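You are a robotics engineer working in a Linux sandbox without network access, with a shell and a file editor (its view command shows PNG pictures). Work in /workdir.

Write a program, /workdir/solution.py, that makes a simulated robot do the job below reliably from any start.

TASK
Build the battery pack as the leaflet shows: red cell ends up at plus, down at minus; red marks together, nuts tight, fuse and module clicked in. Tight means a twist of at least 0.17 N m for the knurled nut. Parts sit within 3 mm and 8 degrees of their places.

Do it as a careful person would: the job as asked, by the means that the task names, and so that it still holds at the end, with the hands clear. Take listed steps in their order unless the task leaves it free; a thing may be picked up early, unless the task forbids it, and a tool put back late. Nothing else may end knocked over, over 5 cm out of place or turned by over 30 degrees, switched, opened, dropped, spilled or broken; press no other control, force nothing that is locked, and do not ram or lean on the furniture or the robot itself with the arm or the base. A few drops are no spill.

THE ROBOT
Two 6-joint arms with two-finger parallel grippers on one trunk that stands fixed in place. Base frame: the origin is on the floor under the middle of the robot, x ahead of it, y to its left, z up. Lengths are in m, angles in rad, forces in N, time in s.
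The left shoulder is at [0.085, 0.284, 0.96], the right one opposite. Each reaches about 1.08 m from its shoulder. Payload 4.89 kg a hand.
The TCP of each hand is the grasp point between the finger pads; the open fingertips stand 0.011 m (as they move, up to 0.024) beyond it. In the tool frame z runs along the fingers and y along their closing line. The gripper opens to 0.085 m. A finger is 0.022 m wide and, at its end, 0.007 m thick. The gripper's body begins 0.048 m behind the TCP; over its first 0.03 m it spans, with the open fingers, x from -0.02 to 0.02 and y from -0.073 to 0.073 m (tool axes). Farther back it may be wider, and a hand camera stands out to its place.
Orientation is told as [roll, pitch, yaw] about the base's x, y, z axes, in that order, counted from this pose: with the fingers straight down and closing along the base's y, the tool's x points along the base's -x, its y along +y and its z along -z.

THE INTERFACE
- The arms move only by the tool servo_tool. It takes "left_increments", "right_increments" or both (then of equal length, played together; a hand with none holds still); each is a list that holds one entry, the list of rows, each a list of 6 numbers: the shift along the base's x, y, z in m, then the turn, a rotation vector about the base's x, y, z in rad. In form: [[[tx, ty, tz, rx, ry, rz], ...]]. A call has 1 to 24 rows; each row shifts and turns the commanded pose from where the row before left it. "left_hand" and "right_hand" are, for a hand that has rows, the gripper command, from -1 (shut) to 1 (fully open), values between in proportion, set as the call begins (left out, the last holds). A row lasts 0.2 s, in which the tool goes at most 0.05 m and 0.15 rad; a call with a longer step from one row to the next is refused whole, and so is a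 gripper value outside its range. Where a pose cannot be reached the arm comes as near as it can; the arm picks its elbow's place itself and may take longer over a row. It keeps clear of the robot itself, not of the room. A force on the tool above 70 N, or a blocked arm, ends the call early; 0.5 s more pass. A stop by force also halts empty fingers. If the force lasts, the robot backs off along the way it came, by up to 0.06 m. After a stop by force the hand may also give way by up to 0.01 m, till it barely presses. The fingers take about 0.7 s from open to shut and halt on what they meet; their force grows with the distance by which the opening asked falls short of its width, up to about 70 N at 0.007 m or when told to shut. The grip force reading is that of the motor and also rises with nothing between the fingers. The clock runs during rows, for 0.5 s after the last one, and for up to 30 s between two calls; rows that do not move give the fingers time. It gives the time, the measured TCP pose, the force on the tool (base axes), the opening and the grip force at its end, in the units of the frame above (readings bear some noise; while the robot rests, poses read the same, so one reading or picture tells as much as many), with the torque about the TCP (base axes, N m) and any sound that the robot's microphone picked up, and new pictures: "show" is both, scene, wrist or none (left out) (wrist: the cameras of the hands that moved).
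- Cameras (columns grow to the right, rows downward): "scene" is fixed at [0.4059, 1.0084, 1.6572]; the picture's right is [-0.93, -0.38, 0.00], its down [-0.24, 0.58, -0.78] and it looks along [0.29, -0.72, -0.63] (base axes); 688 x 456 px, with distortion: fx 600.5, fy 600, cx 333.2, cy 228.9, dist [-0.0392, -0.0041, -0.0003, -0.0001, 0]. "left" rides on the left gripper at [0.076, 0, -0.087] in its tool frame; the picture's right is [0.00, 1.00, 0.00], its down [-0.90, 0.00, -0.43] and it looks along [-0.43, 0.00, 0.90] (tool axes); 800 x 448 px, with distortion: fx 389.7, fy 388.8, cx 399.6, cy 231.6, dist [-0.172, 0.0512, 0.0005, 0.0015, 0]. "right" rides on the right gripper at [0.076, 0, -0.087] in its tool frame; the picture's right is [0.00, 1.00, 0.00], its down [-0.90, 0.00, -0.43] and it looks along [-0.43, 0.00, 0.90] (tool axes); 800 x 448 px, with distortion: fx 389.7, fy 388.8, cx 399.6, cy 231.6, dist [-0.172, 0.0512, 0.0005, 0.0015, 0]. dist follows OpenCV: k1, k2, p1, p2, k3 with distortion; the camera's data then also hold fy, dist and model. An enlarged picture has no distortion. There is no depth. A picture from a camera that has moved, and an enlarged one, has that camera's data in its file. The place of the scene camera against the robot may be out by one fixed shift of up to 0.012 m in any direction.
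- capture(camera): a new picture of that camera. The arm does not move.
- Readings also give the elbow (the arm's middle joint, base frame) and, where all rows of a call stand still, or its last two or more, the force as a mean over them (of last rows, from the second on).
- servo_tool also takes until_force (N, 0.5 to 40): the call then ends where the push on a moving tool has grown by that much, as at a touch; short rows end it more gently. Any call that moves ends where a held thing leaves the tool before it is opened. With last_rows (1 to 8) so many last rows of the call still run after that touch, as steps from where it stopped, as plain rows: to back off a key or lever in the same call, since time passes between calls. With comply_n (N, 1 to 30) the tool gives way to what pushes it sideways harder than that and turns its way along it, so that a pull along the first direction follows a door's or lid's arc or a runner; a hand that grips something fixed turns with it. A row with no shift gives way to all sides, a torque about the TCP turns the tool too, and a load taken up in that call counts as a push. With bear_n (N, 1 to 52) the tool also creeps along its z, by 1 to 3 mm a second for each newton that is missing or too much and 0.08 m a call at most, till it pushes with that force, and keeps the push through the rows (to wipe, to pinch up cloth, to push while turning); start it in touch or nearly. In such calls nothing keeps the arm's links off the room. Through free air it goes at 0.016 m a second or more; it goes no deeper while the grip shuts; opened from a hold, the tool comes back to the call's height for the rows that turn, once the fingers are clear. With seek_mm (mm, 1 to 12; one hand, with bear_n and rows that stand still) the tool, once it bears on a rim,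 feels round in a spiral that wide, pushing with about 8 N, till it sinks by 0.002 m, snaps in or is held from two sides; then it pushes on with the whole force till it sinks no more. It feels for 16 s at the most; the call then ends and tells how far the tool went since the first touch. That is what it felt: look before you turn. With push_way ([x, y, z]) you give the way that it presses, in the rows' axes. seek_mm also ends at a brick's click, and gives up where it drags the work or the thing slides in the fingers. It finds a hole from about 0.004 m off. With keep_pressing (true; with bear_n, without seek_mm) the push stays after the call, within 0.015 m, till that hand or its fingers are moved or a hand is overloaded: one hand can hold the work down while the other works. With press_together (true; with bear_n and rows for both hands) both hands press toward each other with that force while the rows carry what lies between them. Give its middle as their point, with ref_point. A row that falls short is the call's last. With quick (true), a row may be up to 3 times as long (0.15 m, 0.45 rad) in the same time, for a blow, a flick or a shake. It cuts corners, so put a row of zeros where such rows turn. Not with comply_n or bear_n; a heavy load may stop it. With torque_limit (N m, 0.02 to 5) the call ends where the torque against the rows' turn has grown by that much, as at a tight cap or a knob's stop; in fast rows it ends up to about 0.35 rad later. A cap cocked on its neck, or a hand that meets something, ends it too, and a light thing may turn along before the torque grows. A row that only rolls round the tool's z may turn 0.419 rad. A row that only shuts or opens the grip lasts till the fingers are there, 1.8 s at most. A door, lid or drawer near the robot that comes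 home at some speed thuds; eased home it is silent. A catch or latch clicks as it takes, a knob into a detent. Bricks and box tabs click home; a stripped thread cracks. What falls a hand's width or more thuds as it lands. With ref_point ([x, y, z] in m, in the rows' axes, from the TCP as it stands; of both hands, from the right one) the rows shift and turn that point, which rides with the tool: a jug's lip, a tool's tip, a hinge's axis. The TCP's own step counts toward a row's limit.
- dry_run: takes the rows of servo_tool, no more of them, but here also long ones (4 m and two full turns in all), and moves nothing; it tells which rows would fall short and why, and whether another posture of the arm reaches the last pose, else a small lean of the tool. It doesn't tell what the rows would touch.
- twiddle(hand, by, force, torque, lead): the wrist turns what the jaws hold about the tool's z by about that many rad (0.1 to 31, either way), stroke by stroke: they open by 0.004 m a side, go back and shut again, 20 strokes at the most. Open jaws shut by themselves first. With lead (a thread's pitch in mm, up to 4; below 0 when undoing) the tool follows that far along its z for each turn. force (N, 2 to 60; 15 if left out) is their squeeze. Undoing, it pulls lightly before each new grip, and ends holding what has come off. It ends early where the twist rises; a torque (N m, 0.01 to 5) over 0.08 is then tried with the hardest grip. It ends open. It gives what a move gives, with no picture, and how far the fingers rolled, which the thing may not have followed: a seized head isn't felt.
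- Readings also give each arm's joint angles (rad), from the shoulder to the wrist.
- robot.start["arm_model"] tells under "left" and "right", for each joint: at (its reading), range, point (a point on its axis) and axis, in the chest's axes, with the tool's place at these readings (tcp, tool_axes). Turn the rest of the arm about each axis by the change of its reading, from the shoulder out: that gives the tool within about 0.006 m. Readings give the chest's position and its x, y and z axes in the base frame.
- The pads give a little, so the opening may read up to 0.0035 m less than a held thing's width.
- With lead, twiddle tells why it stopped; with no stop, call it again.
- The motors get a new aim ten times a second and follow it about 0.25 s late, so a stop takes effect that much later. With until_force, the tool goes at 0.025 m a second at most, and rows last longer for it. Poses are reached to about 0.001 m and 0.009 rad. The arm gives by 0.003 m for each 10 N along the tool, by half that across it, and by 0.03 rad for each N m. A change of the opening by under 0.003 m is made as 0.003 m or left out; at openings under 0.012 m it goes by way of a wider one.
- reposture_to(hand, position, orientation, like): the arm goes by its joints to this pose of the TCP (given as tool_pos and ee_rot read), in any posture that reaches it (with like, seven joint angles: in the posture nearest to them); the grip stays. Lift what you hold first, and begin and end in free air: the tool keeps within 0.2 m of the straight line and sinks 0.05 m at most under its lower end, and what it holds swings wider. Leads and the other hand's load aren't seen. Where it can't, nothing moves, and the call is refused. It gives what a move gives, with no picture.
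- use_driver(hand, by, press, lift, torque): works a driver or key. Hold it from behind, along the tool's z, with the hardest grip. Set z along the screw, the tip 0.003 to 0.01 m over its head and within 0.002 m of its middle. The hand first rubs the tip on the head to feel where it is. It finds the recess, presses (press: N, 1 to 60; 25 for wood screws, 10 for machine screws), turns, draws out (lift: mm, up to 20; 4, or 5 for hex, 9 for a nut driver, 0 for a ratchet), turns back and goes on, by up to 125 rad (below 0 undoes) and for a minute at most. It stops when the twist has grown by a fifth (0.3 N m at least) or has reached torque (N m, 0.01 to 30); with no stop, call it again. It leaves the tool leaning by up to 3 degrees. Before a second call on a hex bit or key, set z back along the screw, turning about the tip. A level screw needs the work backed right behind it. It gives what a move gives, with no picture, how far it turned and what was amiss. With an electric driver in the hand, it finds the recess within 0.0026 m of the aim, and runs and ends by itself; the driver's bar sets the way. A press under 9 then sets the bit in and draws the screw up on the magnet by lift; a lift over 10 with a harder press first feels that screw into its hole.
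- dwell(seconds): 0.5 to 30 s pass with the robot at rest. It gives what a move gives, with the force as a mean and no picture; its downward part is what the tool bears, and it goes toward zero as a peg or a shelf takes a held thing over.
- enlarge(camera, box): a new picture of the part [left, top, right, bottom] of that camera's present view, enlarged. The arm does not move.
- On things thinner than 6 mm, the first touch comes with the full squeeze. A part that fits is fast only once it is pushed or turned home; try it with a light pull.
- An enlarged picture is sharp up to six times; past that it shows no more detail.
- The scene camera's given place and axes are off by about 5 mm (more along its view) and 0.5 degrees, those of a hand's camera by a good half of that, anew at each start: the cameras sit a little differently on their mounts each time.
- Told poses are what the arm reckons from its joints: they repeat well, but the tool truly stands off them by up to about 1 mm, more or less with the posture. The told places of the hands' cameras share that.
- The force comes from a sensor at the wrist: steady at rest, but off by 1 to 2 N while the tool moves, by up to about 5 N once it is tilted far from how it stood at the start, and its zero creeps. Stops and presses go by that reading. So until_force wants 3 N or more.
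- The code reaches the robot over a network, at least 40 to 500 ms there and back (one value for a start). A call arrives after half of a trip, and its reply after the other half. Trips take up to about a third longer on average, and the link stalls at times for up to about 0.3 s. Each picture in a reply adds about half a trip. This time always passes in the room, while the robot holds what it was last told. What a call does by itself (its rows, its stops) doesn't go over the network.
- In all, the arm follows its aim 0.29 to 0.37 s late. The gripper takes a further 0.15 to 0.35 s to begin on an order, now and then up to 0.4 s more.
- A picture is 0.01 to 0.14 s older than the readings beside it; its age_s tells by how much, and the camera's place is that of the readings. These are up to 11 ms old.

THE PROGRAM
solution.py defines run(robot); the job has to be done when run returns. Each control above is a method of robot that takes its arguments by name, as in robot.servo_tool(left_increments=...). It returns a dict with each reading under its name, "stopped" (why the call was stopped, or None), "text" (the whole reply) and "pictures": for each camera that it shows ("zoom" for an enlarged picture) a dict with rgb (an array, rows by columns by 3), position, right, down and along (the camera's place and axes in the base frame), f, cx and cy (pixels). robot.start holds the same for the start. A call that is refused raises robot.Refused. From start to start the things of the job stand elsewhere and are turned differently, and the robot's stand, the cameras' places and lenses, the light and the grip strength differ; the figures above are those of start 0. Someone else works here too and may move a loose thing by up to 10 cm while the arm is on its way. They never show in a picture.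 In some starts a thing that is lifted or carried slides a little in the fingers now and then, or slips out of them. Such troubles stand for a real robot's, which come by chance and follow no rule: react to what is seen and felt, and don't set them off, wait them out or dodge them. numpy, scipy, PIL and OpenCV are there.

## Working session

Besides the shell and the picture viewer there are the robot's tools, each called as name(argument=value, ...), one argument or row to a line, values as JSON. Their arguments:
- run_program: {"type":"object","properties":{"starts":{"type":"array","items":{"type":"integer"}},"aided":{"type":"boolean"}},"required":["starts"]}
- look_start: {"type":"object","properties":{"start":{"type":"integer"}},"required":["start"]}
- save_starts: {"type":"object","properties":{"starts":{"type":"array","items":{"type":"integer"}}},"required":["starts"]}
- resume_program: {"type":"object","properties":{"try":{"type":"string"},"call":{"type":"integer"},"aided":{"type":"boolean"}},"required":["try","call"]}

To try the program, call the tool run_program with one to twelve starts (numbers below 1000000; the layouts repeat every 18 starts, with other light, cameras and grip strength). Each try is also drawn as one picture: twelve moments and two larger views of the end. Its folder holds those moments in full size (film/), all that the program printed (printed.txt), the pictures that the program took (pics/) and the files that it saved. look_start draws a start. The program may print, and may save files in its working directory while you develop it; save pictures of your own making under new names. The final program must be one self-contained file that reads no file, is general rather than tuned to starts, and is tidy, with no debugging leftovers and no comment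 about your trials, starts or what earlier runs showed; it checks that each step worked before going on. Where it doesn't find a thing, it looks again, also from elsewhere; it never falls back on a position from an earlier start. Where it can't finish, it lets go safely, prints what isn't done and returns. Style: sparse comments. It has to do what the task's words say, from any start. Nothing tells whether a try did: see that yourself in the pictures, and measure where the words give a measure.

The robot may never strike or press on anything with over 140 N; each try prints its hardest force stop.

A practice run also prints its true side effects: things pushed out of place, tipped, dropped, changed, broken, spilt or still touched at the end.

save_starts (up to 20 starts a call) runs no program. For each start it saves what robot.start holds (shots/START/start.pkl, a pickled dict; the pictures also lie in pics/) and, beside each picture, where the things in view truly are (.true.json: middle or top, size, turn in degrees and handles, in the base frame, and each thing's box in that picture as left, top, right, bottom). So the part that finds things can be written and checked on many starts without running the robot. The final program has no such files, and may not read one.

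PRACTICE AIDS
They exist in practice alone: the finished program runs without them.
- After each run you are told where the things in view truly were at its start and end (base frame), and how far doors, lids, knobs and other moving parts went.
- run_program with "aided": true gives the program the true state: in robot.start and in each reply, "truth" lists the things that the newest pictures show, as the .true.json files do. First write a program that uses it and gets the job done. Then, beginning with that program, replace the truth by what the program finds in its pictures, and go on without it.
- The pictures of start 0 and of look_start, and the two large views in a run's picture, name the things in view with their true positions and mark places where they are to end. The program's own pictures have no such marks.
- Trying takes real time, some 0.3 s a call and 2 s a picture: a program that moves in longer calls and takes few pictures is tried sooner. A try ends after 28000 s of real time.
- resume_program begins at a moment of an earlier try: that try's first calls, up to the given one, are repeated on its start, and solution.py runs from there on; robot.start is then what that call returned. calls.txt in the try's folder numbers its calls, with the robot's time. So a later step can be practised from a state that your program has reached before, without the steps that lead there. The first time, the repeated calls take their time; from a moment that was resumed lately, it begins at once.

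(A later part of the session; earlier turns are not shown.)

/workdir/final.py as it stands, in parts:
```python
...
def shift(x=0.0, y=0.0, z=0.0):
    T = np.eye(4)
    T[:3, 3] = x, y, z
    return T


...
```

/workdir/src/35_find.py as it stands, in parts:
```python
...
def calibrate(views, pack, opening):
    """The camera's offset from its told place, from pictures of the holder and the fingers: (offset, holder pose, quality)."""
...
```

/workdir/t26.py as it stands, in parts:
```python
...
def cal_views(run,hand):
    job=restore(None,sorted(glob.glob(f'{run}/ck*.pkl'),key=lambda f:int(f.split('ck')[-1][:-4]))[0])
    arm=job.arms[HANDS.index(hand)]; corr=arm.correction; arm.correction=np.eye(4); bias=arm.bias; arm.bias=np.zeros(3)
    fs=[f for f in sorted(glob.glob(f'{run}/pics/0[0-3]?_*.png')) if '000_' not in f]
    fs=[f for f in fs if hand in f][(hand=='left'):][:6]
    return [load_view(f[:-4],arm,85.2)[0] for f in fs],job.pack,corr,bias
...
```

```bash
cd /workdir; cat src/60_job.py
```

```text
# ---------------------------------------------------------------- handling

Seat = namedtuple('Seat', 'label part pose rims short')
SQUEEZE, ATTEMPTS = 8, 6
SEATED, NUT_GRIP, NUT_TORQUE, PLUG_FORCE = 2.2 * MM, 2.5 * MM, 0.25, 50


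def seats(plus_columns):
    """The leaflet's steps. rims: the heights over its seat at which a part must find its way in. short: how early it may be let go."""
    def seat(label, part, x, y, z, rims, short, over=np.eye(4)):
        return Seat(label, part, shift(x * MM, y * MM, z * MM) @ over, np.array(rims) * MM, short * MM)

    cells = [seat(f'cell at x {x}, y {y}', CELL, x, y, 11, [24], 4, np.eye(4) if y in plus_columns else FLIPPED)
             for y in COLUMNS[::-1] for x in ROWS]
    return (cells + [seat(f'sleeve at y {y}', SLEEVE, 0, y, 13, [60], 40) for y in STUDS] + [seat('spacer', SPACER, 0, 0, 26, [34, 20], 15)]
            + [seat(f'guard at x {x}', GUARD, x, 0, 11, [24], 16) for x in SLOTS] + [seat('contact plate', PLATE, 0, 0, 46, [14], 0)]
            + [seat(f'nut at y {y}', NUT, 0, y, 57, [9], 9) for y in STUDS]
            + [seat('fuse', FUSE, 0, 21, 66, [12], 7), seat('module', MODULE, 0, -19, 66, [12], 7)])


class Job(Bench):
    clicked = visited = False

    def endings(self, planner, seat):
        """The grabs that suit the seat. A nut is tipped a little where no upright hand reaches its stud."""
        goal = self.pack @ seat.pose
        if seat.part is not NUT:
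            return planner.grabs(goal, None, (3, 2), seat.short)
        outward = min((goal[:3, 3] - arm.base for arm in self.arms), key=np.linalg.norm)
        for tilt in (0, 3, 4.5, 6):
            tip = turn(unit(np.cross(outward, Z)), tilt)
            grabs = {key: grab._replace(twin=tip @ grab.twin) for key, grab in planner.grabs(goal @ tip, HOLDS[NUT][:2], (3, 2), seat.short).items()
                     if grab.arm.solve(raised(goal @ tip @ grab.twin @ grab.hold.pose, HOVER))[1] < 2}
            if grabs:
                break
        return grabs

    def choose(self, seat, things):
        """Of these loose parts the one that is easiest to bring to the seat, and the first leg of its way."""
        options = []
        for relaying, spare in ((False, False), (True, False), (True, True)):
            for thing in things:
                planner = Planner(seat.part, self.arms, self.pack, self.terrain(thing))
                short = seat.short * (distance(thing.pose, self.pack @ seat.pose) < 0.015)
                start = planner.grabs(thing.pose, HOLDS[seat.part] + SPARE_HOLDS[seat.part] * spare, (7, 3.5, 2)[:2 + spare], short)
                end = self.endings(planner, seat) if start else {}
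                leg = planner.relay(start, end, thing.pose[:3, 3]) if relaying and end else planner.link(start, end, None)
                if leg:
                    options.append((leg, thing, planner))
            if options:
                return min(options, key=lambda option: option[0].cost)
        raise Trouble(f'no {seat.part.name} can be brought to its place')

    def lift_for(self, tool, cloud, least, without):
        return max(self.terrain(without).rise(apply(tool, cloud), WIDE) + HEADROOM, least)

    def close_on(self, arm, thing, hold):
        arm.set_opening(hold.width - SQUEEZE)
        note('closed', arm.opening, arm.read('grasp_force'), arm.read('force'))
        if not hold.width - 4.5 < arm.opening < hold.width + 2:
            raise Trouble(f'the fingers missed the {thing.part.name}')
        arm.held, arm.hold, arm.grasp = thing, hold, inverse(arm.pose) @ thing.pose
        arm.grasp = shift(y=(inverse(hold.pose) - arm.grasp)[1, 3]) @ arm.grasp

    def pick(self, thing, grab):
        arm, hold = grab.arm, grab.hold
        thing.pose = thing.pose @ grab.twin
        lift = self.lift_for(thing.pose @ hold.pose, hand_cloud(OPEN, round(hold.width)), HOVER, thing)
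        self.go(arm, raised(thing.pose @ hold.pose, lift))
        if not self.confirm(thing, arm.look()):
            raise Trouble(f'the {thing.part.name} is not where it was')
        tool = raised(thing.pose @ hold.pose, grab.short)
        arm.follow([raised(tool, lift - grab.short)] * 2, grab.opening)
        if arm.feel(tool):
            note('touched', between(arm.pose, tool) / MM)
            if distance(arm.pose, tool) > 4 * MM:
                raise Trouble(f'the fingers met something on the way to the {thing.part.name}')
            arm.line(raised(arm.pose, 1.5 * MM))
        self.close_on(arm, thing, hold)
        arm.line(raised(arm.pose, self.lift_for(arm.pose, arm.cloud(), 0.02, thing)), 0.02)

    def regard(self, arm, view, others=()):
        """Measures how the held part sits in the fingers, where it may have slid."""
        part, tool = arm.held.part, arm.pose
        pose, quality = in_fingers(part, tool, arm.grasp, view, others)
        note('  regard', quality, between(arm.grasp, inverse(tool) @ pose) / MM)
        if quality < 0.25:
            raise Trouble(f'the {part.name} is not in the fingers as it was')
        arm.grasp = inverse(tool) @ pose

    def hand_over(self, giver, taker, meeting):
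        a, b, thing = giver.arm, taker.arm, giver.arm.held
        terrain = self.terrain()
        if distance(a.pose, b.pose) > 0.2 and b.side * (b.pose - meeting.pose)[1, 3] < 0.22:
            self.park(b)
        a.travel(a.route(meeting.pose @ inverse(a.grasp), terrain, b))
        thing.pose = a.pose @ a.grasp @ meeting.twin
        b.travel(b.route(thing.pose @ taker.hold.pose @ shift(z=-0.06), terrain, a))
        others = [(finger_pieces(a.opening * MM), a.pose)]
        thing.pose, quality = fit(thing.part.pieces, thing.pose, [b.look()], (3, 3, 3, 3, 3, 3), 5 * MM, others=others)
        note('handover', round(quality, 2), between(a.pose @ a.grasp @ meeting.twin, thing.pose) / MM)
        if quality < 0.25:
            raise Trouble(f'the {thing.part.name} is not in the fingers as it was')
        tool = thing.pose @ taker.hold.pose
        b.follow([tool @ shift(z=-0.06)] * 2, taker.hold.width + 2 * PASSING_GAP)
        if b.feel(tool) and distance(b.pose, tool) > 3 * MM:
            raise Trouble('the hands met')
        self.close_on(b, thing, taker.hold)
        a.held = None
        a.set_opening(giver.hold.width + 2 * PASSING_GAP)
        a.line(a.pose @ shift(z=-0.08))

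    def locate_pack(self, view, pack, others=()):
        """Where the pack is as this picture has it; by the contact plate once that is on."""
        part, place = next((entry for entry in self.built if entry[0] is PLATE), (HOLDER, np.eye(4)))
        others = [*others, *[(built.pieces, pack @ pose) for built, pose in self.built if built is not part]]
        pose, quality = track(part.pieces, pack @ place, [view], (1.2, 1.2, 0.7, 0.1, 0.1, 0.3), others=others)
        note('pack', round(quality, 2), between(self.pack @ place, pose) / MM)
        backed = quality > 0.55 and quality * len(outline(part.pieces, pose, view, others)[0]) > 50
        return pose @ inverse(place) if backed else pack

    def align(self, grab, seat):
        """Brings the held part just over its seat. Gives the tool's pose with the part home."""
        arm, thing, pack = grab.arm, grab.arm.held, self.pack
        home = pack @ seat.pose @ grab.twin @ inverse(arm.grasp)
        lift = self.lift_for(home, np.vstack([arm.cloud(), hand_cloud(OPEN, round(grab.hold.width))]), HOVER, thing)
        self.go(arm, raised(home, lift))
        for height in (lift, seat.rims[0] + 4 * MM):
            if height < lift and arm.feel(raised(home, height)):
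                raise Trouble(f'the {thing.part.name} met something on its way down')
            view = arm.look()
            self.regard(arm, view, self.fixed())
            if thing.part is NUT:
                square = inverse(grab.hold.pose)
                if angle(arm.grasp[:3, 2], square[:3, 2]) > 6:
                    raise Trouble('the nut sits askew in the fingers')
                arm.grasp = shift(*(arm.grasp - square)[:3, 3]) @ square
            pack = self.locate_pack(view, pack, [(thing.part.pieces, arm.pose @ arm.grasp)])
            home = pack @ seat.pose @ grab.twin @ inverse(arm.grasp)
            arm.settle(raised(home, height))
        note('aligned', between(arm.pose, raised(home, height)) / MM)
        return home

    def sink(self, arm, home, seat, depth):
        """Lowers the held part till it is this far from home, feeling for the way in wherever it bears on a rim."""
        past_rims = seat.rims[-1] - 5 * MM
        for _ in range(3):
            arm.feel(raised(arm.aim, depth - between(home, arm.pose)[2] - 3.5 * MM * (not depth)), 10, step=0.004)
            note('sunk', depth / MM, between(home, arm.pose) / MM, arm.read('force'), arm.read('torque') * 10)
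            height = before = between(home, arm.pose)[2]
            if height > depth + 2.5 * MM:
                height = between(home, arm.push(10, comply_n=2)[0])[2]
            if height > max(before - 2 * MM, depth + 2.5 * MM, past_rims):
                height = between(home, arm.push(8, seek_mm=3)[0])[2]
                note('seek', between(home, arm.pose) / MM)
            if height < max(depth + 2.5 * MM, min(depth + 6 * MM, past_rims)):
                return
            if height > before - 2 * MM:
                break
        raise Trouble(f'the {arm.held.part.name} does not go in')

    def release(self, arm, opening):
        thing = arm.held
        thing.pose, arm.held = arm.pose @ arm.grasp, None
        arm.set_opening(opening)
        arm.line(raised(arm.pose, self.lift_for(arm.pose, hand_cloud(OPEN, round(opening)), 0.04, None)), 0.02)

    def sighting(self, seat, view):
        """The pose of the part on or over its seat, in the pack's frame; None if the picture does not show it there."""
        part, views = seat.part, [view]
        pack = self.locate_pack(view, self.pack, [(part.pieces, self.pack @ seat.pose)])
        others = [(HOLDER.pieces, pack)] + [(built.pieces, pack @ pose) for built, pose in self.built]
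        offsets = np.arange(-1.2 * MM, seat.rims[0] + 3 * MM, 0.4 * MM)[:, None] * Z
        pose = scan(part.pieces, pack @ seat.pose, views, offsets, others)[1]
        if part is CELL:
            top = pose[:3, 3] + circle(0, 0, 7.5, 34) * MM
            red_up = sample(colour_map(view, 'red'), view.project(top)).mean() > 0.3
            pose = pose if red_up == (pose[2, 2] > 0) else pose @ FLIPPED
        pose, quality = fit(part.pieces, pose, views, (0.5, 0.5, 3, 2, 2, 1), 1.5 * MM, others=others)
        worth = likeness(part, pose, quality, views, others)
        note('seated', round(quality, 2), round(worth, 2), between(pack @ seat.pose, pose) / MM)
        return inverse(pack) @ pose if worth > (0.35 if part.probes else 0.25) else None

    def inspect(self, seat):
        """Like sighting, from other sides."""
        looming = Thing(seat.part, raised(self.pack @ seat.pose, seat.rims[0]))
        self.loose.append(looming)
        views = self.close_ups(apply(self.pack, seat.pose[:3, 3]) + 0.02 * Z, 0.09, 2, looming)
        self.loose.remove(looming)
        return next((pose for view in views if (pose := self.sighting(seat, view)) is not None), None)

    def press(self, seat, force):
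        """Presses a part down with the shut fingertips. Gives how far above its seat it stays."""
        top = apply(self.pack, np.r_[seat.pose[:2, 3], apply(seat.pose, seat.part.cloud)[:, 2].max()])
        stands = []
        for arm, yaw, lean in itertools.product(self.arms, range(0, 360, 90), (0, 8, -8, 16, -16)):
            tool = pointing(top, yaw, lean) @ shift(-8 * MM * np.sign(lean), 0, -fingertip(0))
            stands.append((arm.solve(raised(tool, HOVER))[1] + abs(lean) / 8 + 5 * distance(arm.pose, tool)
                           + np.linalg.norm(between(arm.pose, tool)[3:]) / 10, arm, tool))
        _, arm, tool = min(stands, key=lambda stand: stand[0])
        self.go(arm, raised(tool, HOVER))
        arm.set_opening(0)
        arm.feel(raised(tool, -3 * MM), 5)
        note('press touch', between(tool, arm.pose) / MM, arm.read('force'))
        loaded, _ = arm.push(force, 2 + force // 5, comply_n=2)
        note('pressed', between(tool, loaded) / MM)
        arm.line(raised(tool, HOVER), 0.02)
        return between(tool, loaded)[2]

    def run_down(self, arm, grip):
        """Turns the nut that has just met its stud most of the way down, in long strokes."""
        width = arm.hold.width
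        arm.feel(raised(arm.aim, -6 * MM), 4, step=0.003)
        arm.line(raised(arm.pose, -1.5 * MM))
        arm.held = None
        for stroke in range(5):
            stopped = arm.roll(1, width - 3 if stroke else None, torque_limit=0.1)
            note('stroke', between(grip, arm.pose)[:3] / MM, arm.read('force'), arm.read('torque') * 1000, arm.opening, arm.read('grasp_force'), stopped)
            if arm.opening < width - 2:
                raise Trouble('the nut is not on its stud')
            arm.roll(-1, width + 5)
            arm.follow([raised(grip, 1.5 * MM), grip])
            if stopped:
                break

    def tighten(self, arm, grip):
        for _ in range(6):
            reply = arm.link.call('twiddle', hand=arm.name, by=9, torque=NUT_TORQUE, lead=1.0)
            arm.aim = arm.pose
            note('twiddle', between(grip, arm.pose)[:3] / MM, arm.opening, reply['stopped'], odd_text(reply))
            if reply['stopped']:
                break
            arm.line(shift(*between(arm.aim, grip)[:3]) @ arm.aim)
        arm.line(raised(arm.pose, HOVER), 0.02)
        if 'torque asked' not in str(reply['stopped']):
            raise Trouble('the nut does not come tight')

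    def retighten(self, seat):
        grabs = self.endings(Planner(NUT, self.arms, self.pack, Terrain(self.pack, self.fixed())), seat)
        if not grabs:
            raise Trouble('the nut is out of reach')
        grab = min(grabs.values(), key=lambda grab: grab.cost)
        arm, place = grab.arm, raised(seat.pose, NUT_GRIP) @ grab.twin @ grab.hold.pose
        self.go(arm, raised(self.pack @ place, HOVER - NUT_GRIP))
        grip = self.locate_pack(arm.look(), self.pack) @ place
        if arm.feel(grip, opening=grab.hold.width + 8):
            raise Trouble('the fingers met something on the way to the nut')
        self.tighten(arm, grip)

    def install(self, grab, seat):
        arm, thing, width = grab.arm, grab.arm.held, grab.hold.width
        if seat.part is NUT:
            wound = turn(Z, -arm.roll_left(self.pack @ seat.pose @ grab.twin @ grab.hold.pose, -1))
            grab = grab._replace(twin=grab.twin @ grab.hold.pose @ wound @ inverse(grab.hold.pose))
        self.visited = True
        home = self.align(grab, seat)
        if seat.part is NUT:
            self.sink(arm, home, seat, 5.3 * MM)
            grip = raised(home @ arm.grasp @ grab.hold.pose, NUT_GRIP)
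            self.run_down(arm, grip)
            self.tighten(arm, grip)
        elif seat.part in PLUGS:
            self.sink(arm, home, seat, 7.5 * MM)
            loaded, heard = arm.push(PLUG_FORCE, 12, comply_n=3)
            note('plugged', between(home, loaded) / MM, heard)
            if between(home, loaded)[2] > 5 * MM and not heard:
                raise Trouble(f'the {seat.part.name} does not go in')
            self.clicked = bool(heard)
            self.release(arm, width + 4)
        else:
            self.sink(arm, home, seat, grab.short)
            self.release(arm, grab.opening)
        self.loose.remove(thing)
        return arm

    def set_down(self, grab, goal):
        arm, thing = grab.arm, grab.arm.held
        tool = goal @ grab.twin @ inverse(arm.grasp)
        lift = self.lift_for(tool, np.vstack([arm.cloud(), hand_cloud(OPEN, round(grab.hold.width))]), HOVER, thing)
        self.go(arm, raised(tool, lift))
        self.regard(arm, arm.look())
        tool = goal @ grab.twin @ inverse(arm.grasp)
        arm.line(raised(tool, lift))
        arm.feel(raised(tool, -3 * MM))
        note('set down', between(tool, arm.pose) / MM)
        if between(tool, arm.pose)[2] > 5 * MM:
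            raise Trouble(f'the {thing.part.name} met something on its way down')
        self.release(arm, grab.opening)
        if not self.confirm(thing, arm.look()):
            raise Trouble(f'the {thing.part.name} did not stay where it was put')

    def bring(self, seat, things):
        """Takes one of these parts to the seat, setting it down on the way if need be. Gives the arm that did so."""
        for _ in range(5):
            leg, thing, planner = self.choose(seat, things)
            note('plan', seat.label, show(thing.pose), round(leg.cost, 2), [(g.arm.name, g.hold.lean, g.opening, round(g.short / MM, 1)) for g in leg.grabs],
                 leg.goal is not None and show(leg.goal))
            self.pick(thing, leg.grabs[0])
            for giver, taker in zip(leg.grabs, leg.grabs[1:]):
                if giver.arm is not taker.arm:
                    self.hand_over(giver, taker, planner.meeting(giver, taker))
            if leg.goal is None:
                return self.install(leg.grabs[-1], seat)
            self.set_down(leg.grabs[-1], leg.goal)
            things = [thing]
        raise Trouble(f'the {seat.part.name} cannot be turned the right way')

    def back_off(self, arm):
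        if distance(arm.pose, self.other(arm).pose) < 0.07 and arm.held is None:
            arm.line(arm.pose @ shift(z=-0.08))
        elif (lift := self.lift_for(arm.pose, arm.cloud(), 0, None)) > 0:
            arm.line(raised(arm.pose, max(lift, 0.02)), 0.01)

    def put_aside(self, arm):
        """Sets what the hand holds on an open stretch of the mat."""
        thing = arm.held
        planner = Planner(thing.part, [arm], self.pack, self.terrain())
        poses = list(planner.free_poses(arm.pose[:3, 3]))
        ways = [(grab.cost, pose @ grab.twin @ inverse(arm.grasp)) for pose in poses for grab in planner.grabs(pose, [arm.hold]).values()]
        upright = shift(*(poses[0] @ inverse(arm.grasp))[:3, 3] - arm.pose[:3, 3]) @ arm.pose
        tool = min(ways, key=lambda way: way[0])[1] if ways else arm.within_reach(upright)
        self.go(arm, raised(tool, self.lift_for(tool, arm.cloud(), HOVER, None)))
        arm.feel(raised(tool, -0.03))
        self.release(arm, arm.hold.width + 14)

    def let_go(self):
        """Empties both hands safely, wherever they were stopped."""
        for arm in self.arms:
            if arm.held and (arm.opening < max(arm.hold.width - 4.5, 1) or arm.held is self.other(arm).held):
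                arm.held = None
        for arm in sorted(self.arms, key=lambda arm: arm.held is not None):
            if arm.held is None and arm.opening < OPEN - 3:
                arm.set_opening(arm.opening + 6)
            self.back_off(arm)
            if arm.held:
                self.put_aside(arm)

    def is_home(self, seat, pose):
        """Whether the part seen at this pose sits as it should, after a press if it stands high or cannot be judged by eye."""
        if pose[2, 2] * seat.pose[2, 2] < 0:
            return False
        height = pose[2, 3] - seat.pose[2, 3]
        unsure = seat.part is GUARD or seat.part in PLUGS and not self.clicked
        if seat.part not in PLAIN and (unsure or height > SEATED):
            height = self.press(seat, PLUG_FORCE if seat.part in PLUGS else 12)
        return height < SEATED

    def attempt(self, seat, again):
        strays = []
        if again:
            self.let_go()
            self.surveyed = self.clicked = False
            pose = self.inspect(seat) if self.visited else None
            if pose is not None and seat.part is NUT:
                self.retighten(seat)
                pose = self.inspect(seat)
            if pose is not None and self.is_home(seat, pose):
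                return
            strays = [] if pose is None else [Thing(seat.part, self.pack @ pose)]
        if not self.surveyed:
            self.survey(strays)
        arm = self.bring(seat, strays or [thing for thing in self.loose if thing.part is seat.part])
        pose = self.sighting(seat, arm.look())
        if pose is None:
            pose = self.inspect(seat)
        if pose is None or not self.is_home(seat, pose):
            raise Trouble(f'the {seat.part.name} does not sit in its place')

    def achieve(self, seat):
        self.visited = False
        persist(f'putting in the {seat.label}', ATTEMPTS, lambda again: self.attempt(seat, again))
        self.built.append((seat.part, seat.pose))

    def prepare(self):
        for arm in self.arms:
            if arm.opening < OPEN - 3:
                arm.set_opening(OPEN)
        self.find_holder()
        for arm in self.arms:
            self.calibrate(arm)

    def withdraw(self):
        self.let_go()
        for arm in self.arms:
            self.park(arm)


def persist(label, attempts, step):
    for count in range(attempts):
        try:
            return step(count > 0)
        except Trouble as trouble:
            print(f'While {label}: {trouble}.')
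    raise Trouble(f'Gave up {label}.')


def run(robot):
    job = Job(robot)
    try:
        try:
            persist('finding the holder', 3, lambda again: job.prepare())
            for seat in seats(job.plus_columns):
                job.achieve(seat)
        finally:
            persist('clearing the hands', 3, lambda again: job.withdraw())
    except Trouble as trouble:
        print(trouble)
    undone = [seat.label for seat in seats(job.plus_columns)[len(job.built):]]
    print('Not done: ' + '; '.join(undone) + '.' if undone else 'The battery pack is built.')
```

```bash
cd /workdir; cat t26.py; cat lg.sh; cat full.sh; cat dev.sh; cat harness.py; ls runs | tail -12; ls runs/022_start17 | head -50
```

```text
from lab import *
import sf
np.set_printoptions(precision=1)
def cal_views(run,hand):
    job=restore(None,sorted(glob.glob(f'{run}/ck*.pkl'),key=lambda f:int(f.split('ck')[-1][:-4]))[0])
    arm=job.arms[HANDS.index(hand)]; corr=arm.correction; arm.correction=np.eye(4); bias=arm.bias; arm.bias=np.zeros(3)
    fs=[f for f in sorted(glob.glob(f'{run}/pics/0[0-3]?_*.png')) if '000_' not in f]
    fs=[f for f in fs if hand in f][(hand=='left'):][:6]
    return [load_view(f[:-4],arm,85.2)[0] for f in fs],job.pack,corr,bias
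if __name__=='__main__':
    run='runs/022_start6'
    views,pack,corr,bias=cal_views(run,'left')
    c,p,q=calibrate(views,shift(.003,.001,-.004)@pack,.0852); print(between(np.eye(4),c)/MM,p[:3,3]/MM,q)
    ims=[]
    for v in views[:3]:
        tool=v.blockers[0][1]; b=copy.copy(v); b.blockers=[]
        ims+=[sf.crop(b,finger_strips(.0852)[:1],tool,400),sf.crop(b,finger_strips(.0852)[1:],tool,400),sf.crop(v,HOLDER.pieces,p,400)]
    sheet(ims,3)
#!/bin/bash
# lg.sh RUN FROM TO : log lines of these calls; lg.sh RUN : events
f=$(ls -d /workdir/runs/$1*)/printed.txt
if [ -z "$2" ]; then grep -E "TROUBLE|seek|touched|close |twiddle|plugged|pressed|set down|Gave|built|Not done|Traceback|Error" $f | sed -E 's/ +/ /g; s/the commanded pose.*//; s/putting in the //; s/the twist at the wrist rose to the//' | cut -c1-150
else awk -v a=$2 -v b=$3 '{n=substr($1,2)+0} n>=a && n<=b' $f | sed -E 's/ +/ /g' | cut -c1-190; fi
#!/bin/bash
# solution.py = the real run() with notes and checkpoints
cat > /workdir/solution.py <<F
import sys; sys.path.insert(0,'/workdir')
import harness
def run(robot):
    harness.STATE['record']=True
    harness.whole(robot)
F
cd /workdir && python3 -c "import harness"
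#!/bin/bash
# dev.sh CKPATH UPTO : solution.py that goes on from a checkpoint
cat > /workdir/solution.py <<F
import sys; sys.path.insert(0,'/workdir')
from harness import *
def run(robot):
    job=restore(robot,'/workdir/runs/$1')
    try:
        for seat in seats(job.plus_columns)[len(job.built):$2]:
            job.achieve(seat); checkpoint(job)
    except Trouble as e: note('TROUBLE',e)
    finally: timing()
F
cd /workdir && python3 -c "import harness"
"""dev only: loads src, gives note/show, checkpoints"""
import glob, pickle, copyreg, time, sys, os, traceback
import numpy as np
for f in sorted(glob.glob('/workdir/src/[0-9]*.py')): exec(compile(open(f).read(), f, 'exec'))
np.set_printoptions(precision=1,suppress=True,linewidth=250)
Piece.slack=.0005
STATE={'calls':0,'t':0,'pics':0}
def fmt(x):
    if isinstance(x,(float,np.floating)): return f'{x:.2f}'
    if isinstance(x,(list,tuple)): return '('+' '.join(map(fmt,x))+')'
    return str(x)
def note(*a): print(f"[{STATE['calls']} {STATE['t']:.0f}s]",*map(fmt,a),flush=True)
def show(p): return '%.4f,%.4f,%.4f/%.0f/%.0f'%(*p[:3,3],angle(p[:3,2],Z),heading(p[:3,2] if abs(p[2,2])<.95 else p[:3,0]))
PARTS={p.name:p for p in KIT}
def part_named(n): return PARTS[n]
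copyreg.pickle(Part,lambda p:(part_named,(p.name,)))
_call=Link.call
def call(self,control,**kw):
    r=_call(self,control,**kw); STATE['calls']+=1; STATE['t']=r.get('t',STATE['t'])
    extra={k:v for k,v in r.items() if 'sound' in k or 'hear' in k}
    if extra and any(extra.values()): note('SOUND',extra)
    elif any(w in r.get('text','') for w in ('click','thud','crack','sound')): note('TEXT',odd_text(r))
    return r
Link.call=call
def checkpoint(job,label=''):
    robot,reading=job.link.robot,job.link.reading; job.link.robot=None; job.link.reading={k:v for k,v in reading.items() if k!='pictures'}
    pickle.dump((job,dict(STATE)),open(f"ck{STATE['calls']}.pkl",'wb')); job.link.robot,job.link.reading=robot,reading
    note('CHECKPOINT',label)
def restore(robot,path):
    job,st=pickle.load(open(path,'rb')); STATE.update(st); job.link.robot=robot
    if robot:
        job.link.reading.update(robot.start)
        for arm in job.arms: arm.aim=arm.pose
    return job

def _view_state(v): return {k:x for k,x in v.__dict__.items() if k not in('smooth','maps')}
def _view_set(v,d): v.__dict__.update(d); v.smooth=cv2.GaussianBlur(v.rgb.astype(np.float32),(0,0),0.8); v.maps={}
View.__getstate__=_view_state; View.__setstate__=_view_set
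_fit=fit
def fit(pieces,guess,views,spread,*a,**k):
    r=_fit(pieces,guess,views,spread,*a,**k)
    caller=sys._getframe(1)
    if caller.f_code.co_name=='track': caller=sys._getframe(2)
    if STATE.get('record') and '/src/3' not in caller.f_code.co_filename:
        os.makedirs('fits',exist_ok=True); name=next((p.name for p in [*KIT,HOLDER] if p.pieces is pieces),'other')
        n=len(glob.glob(f"fits/{STATE['calls']:04d}_*"))
        pickle.dump((name,pieces,guess,views,spread,a,k,r),open(f"fits/{STATE['calls']:04d}_{n}_{caller.f_code.co_name}_{name}.pkl",'wb'))
    return r
REAL={}
_call2=Link.call
def call2(self,control,**kw):
    t=time.time(); t0=STATE['t']; r=_call2(self,control,**kw); e=REAL.setdefault(control,[0,0,0]); e[0]+=1; e[1]+=time.time()-t; e[2]+=STATE['t']-t0; return r
Link.call=call2
def timing(): note('REAL',{k:[round(x) for x in v] for k,v in REAL.items()},'cpu',round(time.process_time()))

def odd_text(reply): return ' | '.join(l for l in reply['text'].splitlines() if l and not l.startswith(('left_','right_','chest','t:','stopped')))[:500]
_regard=Job.regard
def regard(self,arm,view,others=()):
    try: _regard(self,arm,view,others)
    finally:
        if STATE.get('zoom') and arm.held.part not in (CELL,PLATE):
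            pose=arm.pose@arm.grasp; v=arm.look_at(apply(pose,arm.held.part.cloud)); os.makedirs('fits',exist_ok=True)
            pickle.dump((arm.held.part.name,arm.held.part.pieces,pose,[v],(1.5,.5,1.5,1,2,1),(1.5*MM,arm.pose[:3,:3]),{},(pose,0)),open(f"fits/{STATE['calls']:04d}_z_{arm.held.part.name}.pkl",'wb'))
Job.regard=regard

def whole(robot):
    achieve,prepare=Job.achieve,Job.prepare
    def a(job,seat): achieve(job,seat); checkpoint(job,seat.label)
    def p(job): prepare(job); checkpoint(job,'prepared')
    Job.achieve,Job.prepare=a,p
    try: run(robot)
    finally: timing()
_persist=persist
def persist(label,attempts,step):
    def s(again):
        try: return step(again)
        except Trouble as e: note('TROUBLE',label,e); raise
    return _persist(label,attempts,s)
014_start1
015_start4
015_start9
016_start9
017_start9
018_start9
019_start9
020_start4
021_start16
022_start17
022_start5
022_start6
calls.txt
ck133.pkl
ck150.pkl
ck168.pkl
ck203.pkl
ck238.pkl
ck256.pkl
ck274.pkl
ck295.pkl
ck30.pkl
ck314.pkl
ck360.pkl
ck385.pkl
ck408.pkl
ck478.pkl
ck514.pkl
ck98.pkl
film
film.png
fits
pics
printed.txt
solution.py
```

```bash
cd /workdir; grep -n -E "stroke|twiddle|While|plan nut|sunk 5" runs/022_start17/printed.txt | cut -c1-330 | head -90
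```

```text
160:While putting in the spacer: there is no free way for the right arm.
221:While putting in the contact plate: the right arm was stopped: stopped in row 4 (right hand): the held thing left the tool; the commanded pose is now the measured one.
253:[478 948s] plan nut at y 68 0.6082,0.2662,0.7563/0/0 0.22 ((left 0 37 0.00) (left 0 29 0.00)) False
261:[494 982s] sunk 5.30 [-0.2 -0.   5.6 -2.1 11.3 -3.1] [-1.1  0.  -0.2] [ 0.2 -1.5  0.3]
262:[497 988s] stroke [-1.2  1.4 -2.1] [-1.7 -2.1  2.8] [   0. -130.   40.] 22.40 51.4 None
263:[500 999s] stroke [ 1.2  1.  -1.5] [ 1.4  0.8 -0.1] [  40. -160.   20.] 22.80 15.8 None
264:[503 1010s] stroke [-0.3  0.7 -0.9] [-2.5  3.5 -0.4] [ 10. -90.  50.] 22.40 15.9 None
265:[506 1020s] stroke [-0.1  0.6 -0.6] [1.3 2.2 0. ] [ 20. -90.   0.] 22.40 15.6 None
266:[509 1030s] stroke [ 0.4  0.5 -0.7] [ 1.2  1.9 -0.3] [ 50. -70.  50.] 22.80 15.8 None
267:[512 1064s] twiddle [-0.5  0.9 -0.3] 33.10 the twist at the wrist rose to the torque asked for fingers rolled: 7.191 | strokes: 4
271:[514 1065s] plan nut at y -68 0.7979,0.3096,0.7505/90/76 27.02 ((left 90 26 0.00) (left 90 26 0.00)) 0.6904,0.0188,0.7626/90/60
275:While putting in the nut at y -68: the left arm was stopped: stopped in row 7 (left hand): the held thing left the tool; the commanded pose is now the measured one.
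292:[563 1167s] plan nut at y -68 0.7389,0.1057,0.7607/90/64 25.19 ((left 90 16 0.00) (left 90 26 0.00)) 0.6904,0.0188,0.7626/90/60
298:[576 1193s] plan nut at y -68 0.6905,0.0186,0.7614/90/60 23.94 ((right 90 26 0.00) (right 90 26 0.00)) 0.6407,-0.2312,0.7626/90/120
302:While putting in the nut at y -68: the right arm was stopped: stopped in row 6 (right hand): the held thing left the tool; the commanded pose is now the measured one.
315:[611 1265s] plan nut at y -68 0.6980,-0.0516,0.7611/90/75 26.94 ((right 90 26 0.00) (right 90 26 0.00)) 0.6407,-0.2312,0.7626/90/120
321:[624 1293s] plan nut at y -68 0.6395,-0.2331,0.7592/90/117 21.16 ((right 90 37 0.00) (right 90 37 0.00)) 0.6507,-0.2312,0.7626/90/0
327:[637 1318s] plan nut at y -68 0.6512,-0.2329,0.7619/90/1 21.14 ((right 90 37 0.00) (right 90 37 0.00)) 0.6507,-0.2312,0.7626/90/0
333:[650 1340s] plan nut at y -68 0.6514,-0.2319,0.7617/90/-0 21.14 ((right 90 37 0.00) (right 90 37 0.00)) 0.6507,-0.2312,0.7626/90/0
339:[663 1362s] plan nut at y -68 0.6515,-0.2312,0.7619/90/-0 10.28 ((right 60 37 0.00) (right 60 37 0.00)) 0.6507,-0.2312,0.7571/0/0
346:While putting in the nut at y -68: the nut cannot be turned the right way.
349:[699 1419s] plan nut at y -68 0.6518,-0.2315,0.7566/0/0 0.49 ((right 0 37 0.00) (right 0 29 5.60)) False
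357:[715 1451s] sunk 5.30 [-0.2  0.4  5.5 -0.1  0.1  0.2] [0.2 0.3 0.9] [-0.5  0.1  0.1]
358:[718 1458s] stroke [-3.8  0.1 -2.3] [-0.4 -0.1  5.1] [  0. 200.  10.] 22.80 51.5 None
359:[721 1470s] stroke [-0.   1.  -0.5] [0.6 2.8 0.4] [100. 180.  10.] 22.40 15.9 None
360:[724 1480s] stroke [-0.1  0.9 -0.6] [-0.7  2.9  1.3] [100.  10. -10.] 22.80 15.4 None
361:[727 1490s] stroke [-1.1  0.2 -0.1] [-1.3  1.9  0.7] [30. 90. 10.] 22.40 15.9 None
362:[730 1500s] stroke [-0.1  0.7 -0.2] [-0.1  3.9  0.7] [110.  90.   0.] 22.40 15.5 None
363:[733 1556s] twiddle [-2.8  0.3  4.8] 82.10 None fingers rolled: 9.006 | strokes: 4
364:[735 1588s] twiddle [-3.1  2.1  4.7] 33.40 None fingers rolled: 9.006 | strokes: 4
365:[737 1628s] twiddle [-1.5  1.5  2.1] 33.10 None fingers rolled: 9.006 | strokes: 4
366:[739 1668s] twiddle [-2.2  1.2  2.3] 33.80 None fingers rolled: 9.006 | strokes: 4
367:[741 1708s] twiddle [-1.2  0.8  1.6] 33.80 None fingers rolled: 9.006 | strokes: 4
368:[743 1749s] twiddle [-1.   1.7  1.4] 33.80 None fingers rolled: 9.006 | strokes: 4
370:While putting in the nut at y -68: the nut does not come tight.
374:[754 1811s] twiddle [-0.7  0.7  3.7] 53.20 None fingers rolled: 9.006 | strokes: 5
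375:[756 1850s] twiddle [-0.8  0.8  1.7] 34.60 None fingers rolled: 9.006 | strokes: 4
376:[758 1891s] twiddle [-0.7  0.8  3.6] 33.80 None fingers rolled: 9.006 | strokes: 4
377:[760 1932s] twiddle [-0.7  0.2  2.2] 33.80 None fingers rolled: 9.006 | strokes: 4
378:[762 1973s] twiddle [-1.6  1.   3. ] 33.80 None fingers rolled: 9.006 | strokes: 5
379:[764 2014s] twiddle [-1.7  0.9  1.8] 33.80 None fingers rolled: 9.006 | strokes: 5
381:While putting in the nut at y -68: the nut does not come tight.
385:[775 2062s] twiddle [-0.2  1.5  1.2] 33.80 None fingers rolled: 9.006 | strokes: 4
386:[777 2102s] twiddle [ 0.3  0.9 -0.4] 33.10 None fingers rolled: 9.006 | strokes: 4
387:[779 2164s] twiddle [-0.2 -0.1  2.6] 52.80 None fingers rolled: 8.203 | strokes: 6
388:[781 2231s] twiddle [-0.8  0.1  2.3] 53.20 None fingers rolled: 6.301 | strokes: 6
389:[783 2299s] twiddle [-1.  -0.4  2.3] 54.00 None fingers rolled: 6.283 | strokes: 6
390:[785 2361s] twiddle [ 0.9 -0.5  5. ] 54.00 None fingers rolled: 4.189 | strokes: 4
392:While putting in the nut at y -68: the nut does not come tight.
395:[789 2370s] REAL {'servo_tool': [569, 1532, 1538], 'capture': [167, 135, 0], 'enlarge': [34, 22, 0], 'twiddle': [19, 2155, 832]} cpu 171
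```

```bash
cd /workdir; cat > t27.py <<'E'
from t26 import *
import time
for run in ['runs/020_start4','runs/021_start16','runs/022_start5','runs/022_start6','runs/022_start17']:
    print(run,[l.strip()[:140] for l in open(run+'/printed.txt') if 'calibrated' in l])
    for hand in HANDS:
        out=[]
        for dz in (-8,-4,0,4,8):
            views,pack,corr,bias=cal_views(run,hand)
            pack[2,3]=.778
            t=time.time(); c,p,q=calibrate(views,shift(.002,-.002,dz*MM)@pack,.0852); c2,p2,q2=calibrate(views,p,.0852)
            out.append('%.1f/%.2f>%.1f/%.2f'%(p[2,3]/MM-778,q,p2[2,3]/MM-778,q2))
        print('  ',hand,*out,'%.1fs'%(time.time()-t))
E
python3 t27.py
```

```text
runs/020_start4 ['[16 28s] calibrated left [-2.9  2.1 -2.4 -1.  -1.7  3.3] [ 3.2 -3.9 -0.8  0.  -0.  -1.3] 0.83', '[30 57s] calibrated right [-0.8  0.2  0.9 -1.9 -5.6  3.6] [-0.5 -0.9  0.8 -0.  -0.   0. ] 0.83']
   left -0.8/0.84>-0.8/0.84 -0.8/0.84>-0.8/0.84 -0.8/0.84>-0.8/0.84 -0.8/0.84>-0.8/0.84 2.0/0.58>-0.8/0.84 1.0s
   right -0.5/0.86>-0.5/0.86 -0.5/0.86>-0.5/0.86 -0.5/0.86>-0.5/0.86 -0.4/0.86>-0.5/0.86 0.4/0.86>-0.5/0.86 1.0s
runs/021_start16 ['[16 31s] calibrated left [ 1.6  2.1 -0.2  3.6 -1.8 -1. ] [ 1.7  1.  -0.1  0.   0.  -2.6] 0.74', '[30 62s] calibrated right [-1.9 -0.  -3.4  1.1  0.3  1.9] [-0.8 -0.8 -0.5  0.   0.   1.5] 0.75']
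   left -0.4/0.77>-0.4/0.77 -0.4/0.77>-0.4/0.77 -0.4/0.77>-0.4/0.77 -0.4/0.77>-0.4/0.77 0.1/0.77>-0.4/0.77 1.0s
   right -0.7/0.79>-0.7/0.79 -0.7/0.79>-0.7/0.79 -0.7/0.79>-0.7/0.79 -0.7/0.79>-0.7/0.79 -0.7/0.79>-0.7/0.79 1.0s
runs/022_start5 ['[16 29s] calibrated left [ 0.8 -2.4  0.8 -0.7  2.6  0.4] [-3.4  2.   0.8 -0.  -0.   1.1] 0.79', '[30 60s] calibrated right [-1.  -2.9  3.2 -1.5 -0.5  6.7] [-1.5  0.3 -1.7  0.  -0.  -1.5] 0.75']
   left 1.4/0.81>1.3/0.81 1.3/0.81>1.3/0.81 1.3/0.81>1.1/0.81 1.3/0.81>1.4/0.81 1.3/0.81>1.4/0.81 1.1s
   right -1.0/0.80>-1.0/0.80 -1.0/0.79>-1.0/0.79 -1.0/0.79>-1.0/0.80 -1.0/0.79>-1.0/0.80 0.5/0.79>-1.0/0.79 1.0s
runs/022_start6 ['[16 34s] calibrated left [-1.7  0.4 -6.5  3.2  3.7  0.5] [-3.6 -0.7  4.7 -0.  -0.  -1.4] 0.70', '[30 67s] calibrated right [ 0.9 -1.2  1.   6.1  1.2  0.2] [-0.6 -0.8 -5.   0.  -0.  -3.1] 0.69']
   left -0.4/0.84>-0.4/0.84 -0.4/0.84>-0.4/0.84 -0.4/0.83>-0.4/0.84 -0.4/0.84>-0.4/0.84 -0.4/0.84>-0.4/0.84 1.0s
   right -14.8/0.67>-3.6/0.69 -0.1/0.74>-0.1/0.74 -0.1/0.74>-0.0/0.74 -0.0/0.74>-0.0/0.74 0.1/0.74>0.0/0.74 0.8s
runs/022_start17 ['[16 29s] calibrated left [ 1.5  1.3 -1.7 -4.4 -1.6 -3.2] [ 3.   1.   1.1 -0.  -0.   0.4] 0.84', '[30 58s] calibrated right [ 0.1  0.9  3.9  0.2 -0.4  0.6] [ 0.3  1.3 -0.5 -0.  -0.  -0.9] 0.77']
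   left -0.1/0.88>-0.1/0.88 -0.1/0.88>-0.1/0.88 -0.1/0.88>-0.1/0.87 -0.1/0.88>-0.1/0.88 13.0/0.64>-0.1/0.87 0.9s
   right -0.3/0.82>-0.3/0.81 -0.3/0.82>-0.3/0.82 -0.3/0.82>-0.3/0.82 -0.3/0.82>-0.3/0.82 1.2/0.81>-0.3/0.82 1.0s
```

```bash
cd /workdir; for r in 020_start4 021_start16 022_start5 022_start6 022_start17; do echo $r; grep -E -A9 "plan (contact plate|fuse|module)" runs/$r/printed.txt | grep -E "plan|sunk|plugged" | sed -E 's/ +/ /g' | cut -c1-150; done
```

```text
020_start4
[392 760s] plan contact plate 0.6689,-0.2096,0.7567/0/0 0.32 ((right 0 42 0.00) (right 0 34 0.00)) False
[406 786s] sunk 0.00 [-0.1 -0. -0.4 0.2 -4.9 1.7] [-1.3 -1. 4.8] [0.1 0.7 0.1]
[517 1083s] plan fuse 0.6254,-0.0081,0.7537/90/-165 1.29 ((left 30 43 0.00) (left 30 35 1.60)) False
[533 1116s] sunk 7.50 [ 0.4 -0.5 9.1 -5.3 -8. 5.5] [ 0.8 -0.1 3.8] [1. 0.9 0.1]
[544 1140s] plan module 0.6172,-0.0846,0.7552/90/-30 1.40 ((right 30 48 0.00) (right 30 40 4.90)) False
[560 1171s] sunk 7.50 [-0.8 -0.6 9.6 1.1 -2.3 1.7] [-0.5 -1. 1.9] [ 0. -2. 1.1]
021_start16
[412 900s] plan contact plate 0.7680,-0.1591,0.7574/0/0 0.67 ((left -15 42 0.00) (left -15 34 0.00)) False
[427 935s] sunk 0.00 [ 0.1 0. 12.4 3.8 1. -1.7] [-0.7 -0.5 1.6] [ 1.1 -1. 0.6]
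022_start5
[375 777s] plan contact plate 0.6791,-0.2288,0.7589/0/176 0.30 ((right 0 42 0.00) (right 0 34 0.00)) False
[390 810s] sunk 0.00 [ 0.5 -0.2 -0.3 2.5 2.6 1.1] [-0.5 -0.3 5.5] [-0.3 1.7 0.4]
[502 1126s] plan fuse 0.7921,0.0874,0.7554/90/102 12.95 ((left 90 43 0.00) (left 90 43 0.00)) 0.8412,0.1903,0.7559/90/120
[516 1155s] plan fuse 0.8417,0.1902,0.7556/90/120 1.24 ((left 30 43 0.00) (left 30 35 1.60)) False
[532 1189s] sunk 7.50 [ 0.2 -0.1 10.1 -1. 1.4 7.6] [-0.8 -0.1 3.4] [0.2 0.3 0.5]
[538 1200s] plan module 0.6159,-0.0960,0.7570/90/103 3.20 ((right 30 41 0.00) (right 30 40 4.90)) False
[553 1234s] sunk 7.50 [ 0.1 0.3 9.9 1.8 -2.7 4. ] [-0.6 0.6 3.5] [-1.2 -1.5 -0.6]
022_start6
[356 800s] plan contact plate 0.7191,-0.1597,0.7623/0/0 0.47 ((left -15 42 0.00) (left -15 34 0.00)) False
[371 837s] sunk 0.00 [-0.1 -0.3 0.2 0.7 -1.1 0. ] [-0.5 0.7 4.3] [-1. 2.6 0.1]
[486 1229s] plan fuse 0.8527,0.3660,0.7593/90/48 2.99 ((left 60 36 0.00) (left 60 35 3.70)) False
[500 1260s] sunk 7.50 [-0.4 0.1 10.1 1.3 -5.8 4.3] [-2.1 0.8 5.5] [ 0. 0.4 -0.8]
022_start17
[408 811s] plan contact plate 0.6689,-0.3112,0.7595/0/-0 0.27 ((right 0 42 0.00) (right 0 34 0.00)) False
[459 908s] plan contact plate 0.6692,-0.3106,0.7590/0/-1 0.27 ((right 0 42 0.00) (right 0 34 0.00)) False
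[475 945s] sunk 0.00 [ 0.1 0.2 -0.1 0.7 0. 0.2] [0.2 0. 6.2] [-0.6 3.2 0.1]
```

```bash
cd /workdir; ./lg.sh 022_start17 295 362 | cut -c1-170 | grep -v -E "spot|survey"; ./lg.sh 022_start17 408 460 | cut -c1-170| grep -v -E "spot|survey"
```

```text
[295 602s] pack 0.78 [-0.9 0. 0. -0. -0. 0.4]
[295 602s] seated 0.66 0.66 [ 0. -0. -0.5 -0.1 1.8 -0. ]
[295 602s] CHECKPOINT sleeve at y 68
[295 602s] plan sleeve at y -68 0.8264,0.0573,0.7644/0/0 0.38 ((right 15 29 0.00) (right 15 21 0.00)) False
[298 612s] confirm sleeve 0.66 [-0.7 0.9 0. -1.9 0.6 0.1]
[301 619s] closed 14.80 38.1 [ 0.6 -0.3 0.7]
[304 623s] regard 0.86 [ 0.7 -0.5 -0.1 -0.3 1.6 0. ]
[304 623s] pack 0.94 [-0.3 -0.4 -0. -0. -0. 0.1]
[308 628s] regard 0.87 [ 0.3 -0.1 -0.1 -0.1 -1.4 0. ]
[308 628s] pack 0.94 [-0.4 -0.3 0. -0. -0. 0.1]
[310 632s] aligned [ 0.5 -0.1 -0.2 3. 1.1 -2.5]
[311 636s] sunk 0.00 [-0.1 0. 0.1 -1.6 -3.5 2. ] [-1.4 -0.7 8.9] [0.4 1.3 0.5]
[314 640s] pack 0.91 [-0.4 -0.4 0. -0. -0. 0.6]
[314 640s] seated 0.87 0.87 [ 0.1 -0. 1. -2. 0.7 0. ]
[314 640s] CHECKPOINT sleeve at y -68
[314 640s] plan spacer 0.7852,-0.3544,0.7584/4/-4 2.03 ((right 30 85 0.00) (right 30 80 0.00)) False
[314 640s] TROUBLE putting in the spacer there is no free way for the right arm
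[342 692s] close nut 0.64 0.7980,0.3096,0.7507/90/76
[342 692s] plan spacer 0.7851,-0.3545,0.7585/4/-4 2.02 ((right 30 85 0.00) (right 30 80 0.00)) False
[344 697s] confirm spacer 0.97 [-0. 0.2 -0. 6.9 8.4 3.3]
[347 704s] closed 74.10 52.0 [0.8 0.4 1.3]
[350 708s] regard 0.89 [-0.3 1.6 -0. -8.1 4. 2.6]
[350 708s] pack 0.00 [-1.8 1.8 0. 0. 0. 0. ]
[354 714s] regard 0.88 [ 0.2 0.1 0.2 -1.9 -1.9 0.3]
[354 714s] pack 0.42 [ 0.9 -0.4 0. 0. -0. 0. ]
[356 719s] aligned [ 0.3 -0.1 -0.3 0.1 -0.5 -1.7]
[357 722s] sunk 0.00 [ 0.3 0.1 0.5 -0.1 0.5 -5.3] [0.5 0.3 1.8] [-0.9 0.6 0.6]
[360 725s] pack 0.97 [ 0.3 -0. 0. 0. 0. 0.8]
[360 725s] seated 0.73 0.79 [-0.1 0.2 0.7 0.5 -1.9 -2.1]
[360 725s] CHECKPOINT spacer
[360 725s] plan guard at x 40 0.8619,-0.3763,0.7885/1/0 1.20 ((right 0 17 0.00) (right 0 9 13.60)) False
[362 729s] confirm guard 0.82 [ 1.5 0.9 -0.1 -4. -5. -3.1]
[408 811s] CHECKPOINT guard at x -40
[408 811s] plan contact plate 0.6689,-0.3112,0.7595/0/-0 0.27 ((right 0 42 0.00) (right 0 34 0.00)) False
[410 813s] confirm plate 0.98 [-0.3 -0. -0.5 -1.7 2.9 -0.4]
[413 821s] closed 28.10 52.0 [ 0.7 -0.2 0.8]
[415 824s] TROUBLE putting in the contact plate the right arm was stopped: stopped in row 4 (right hand): the held thing left the tool; the commanded pose is now the meas
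[420 832s] pack 0.75 [ 1.8 -1.9 -0. 0. -0. 0.1]
[420 832s] seated 0.10 0.00 [ 0. 0. -0.4 0.9 -0. 2. ]
[420 832s] pack 0.37 [-0. -0.4 -0. -0. -0. 0.2]
[420 832s] seated 0.23 0.13 [ 0. 0. 0.4 -4.1 -4.5 1.8]
[447 885s] close sleeve 0.43 0.9989,-0.2595,0.7466/90/88
[451 893s] close sleeve 0.26 0.5795,0.4470,0.7464/89/89
[455 900s] close sleeve 0.29 0.5776,0.4501,0.7526/90/90
[459 908s] close nut 0.65 0.7979,0.3096,0.7505/90/76
[459 908s] plan contact plate 0.6692,-0.3106,0.7590/0/-1 0.27 ((right 0 42 0.00) (right 0 34 0.00)) False
```

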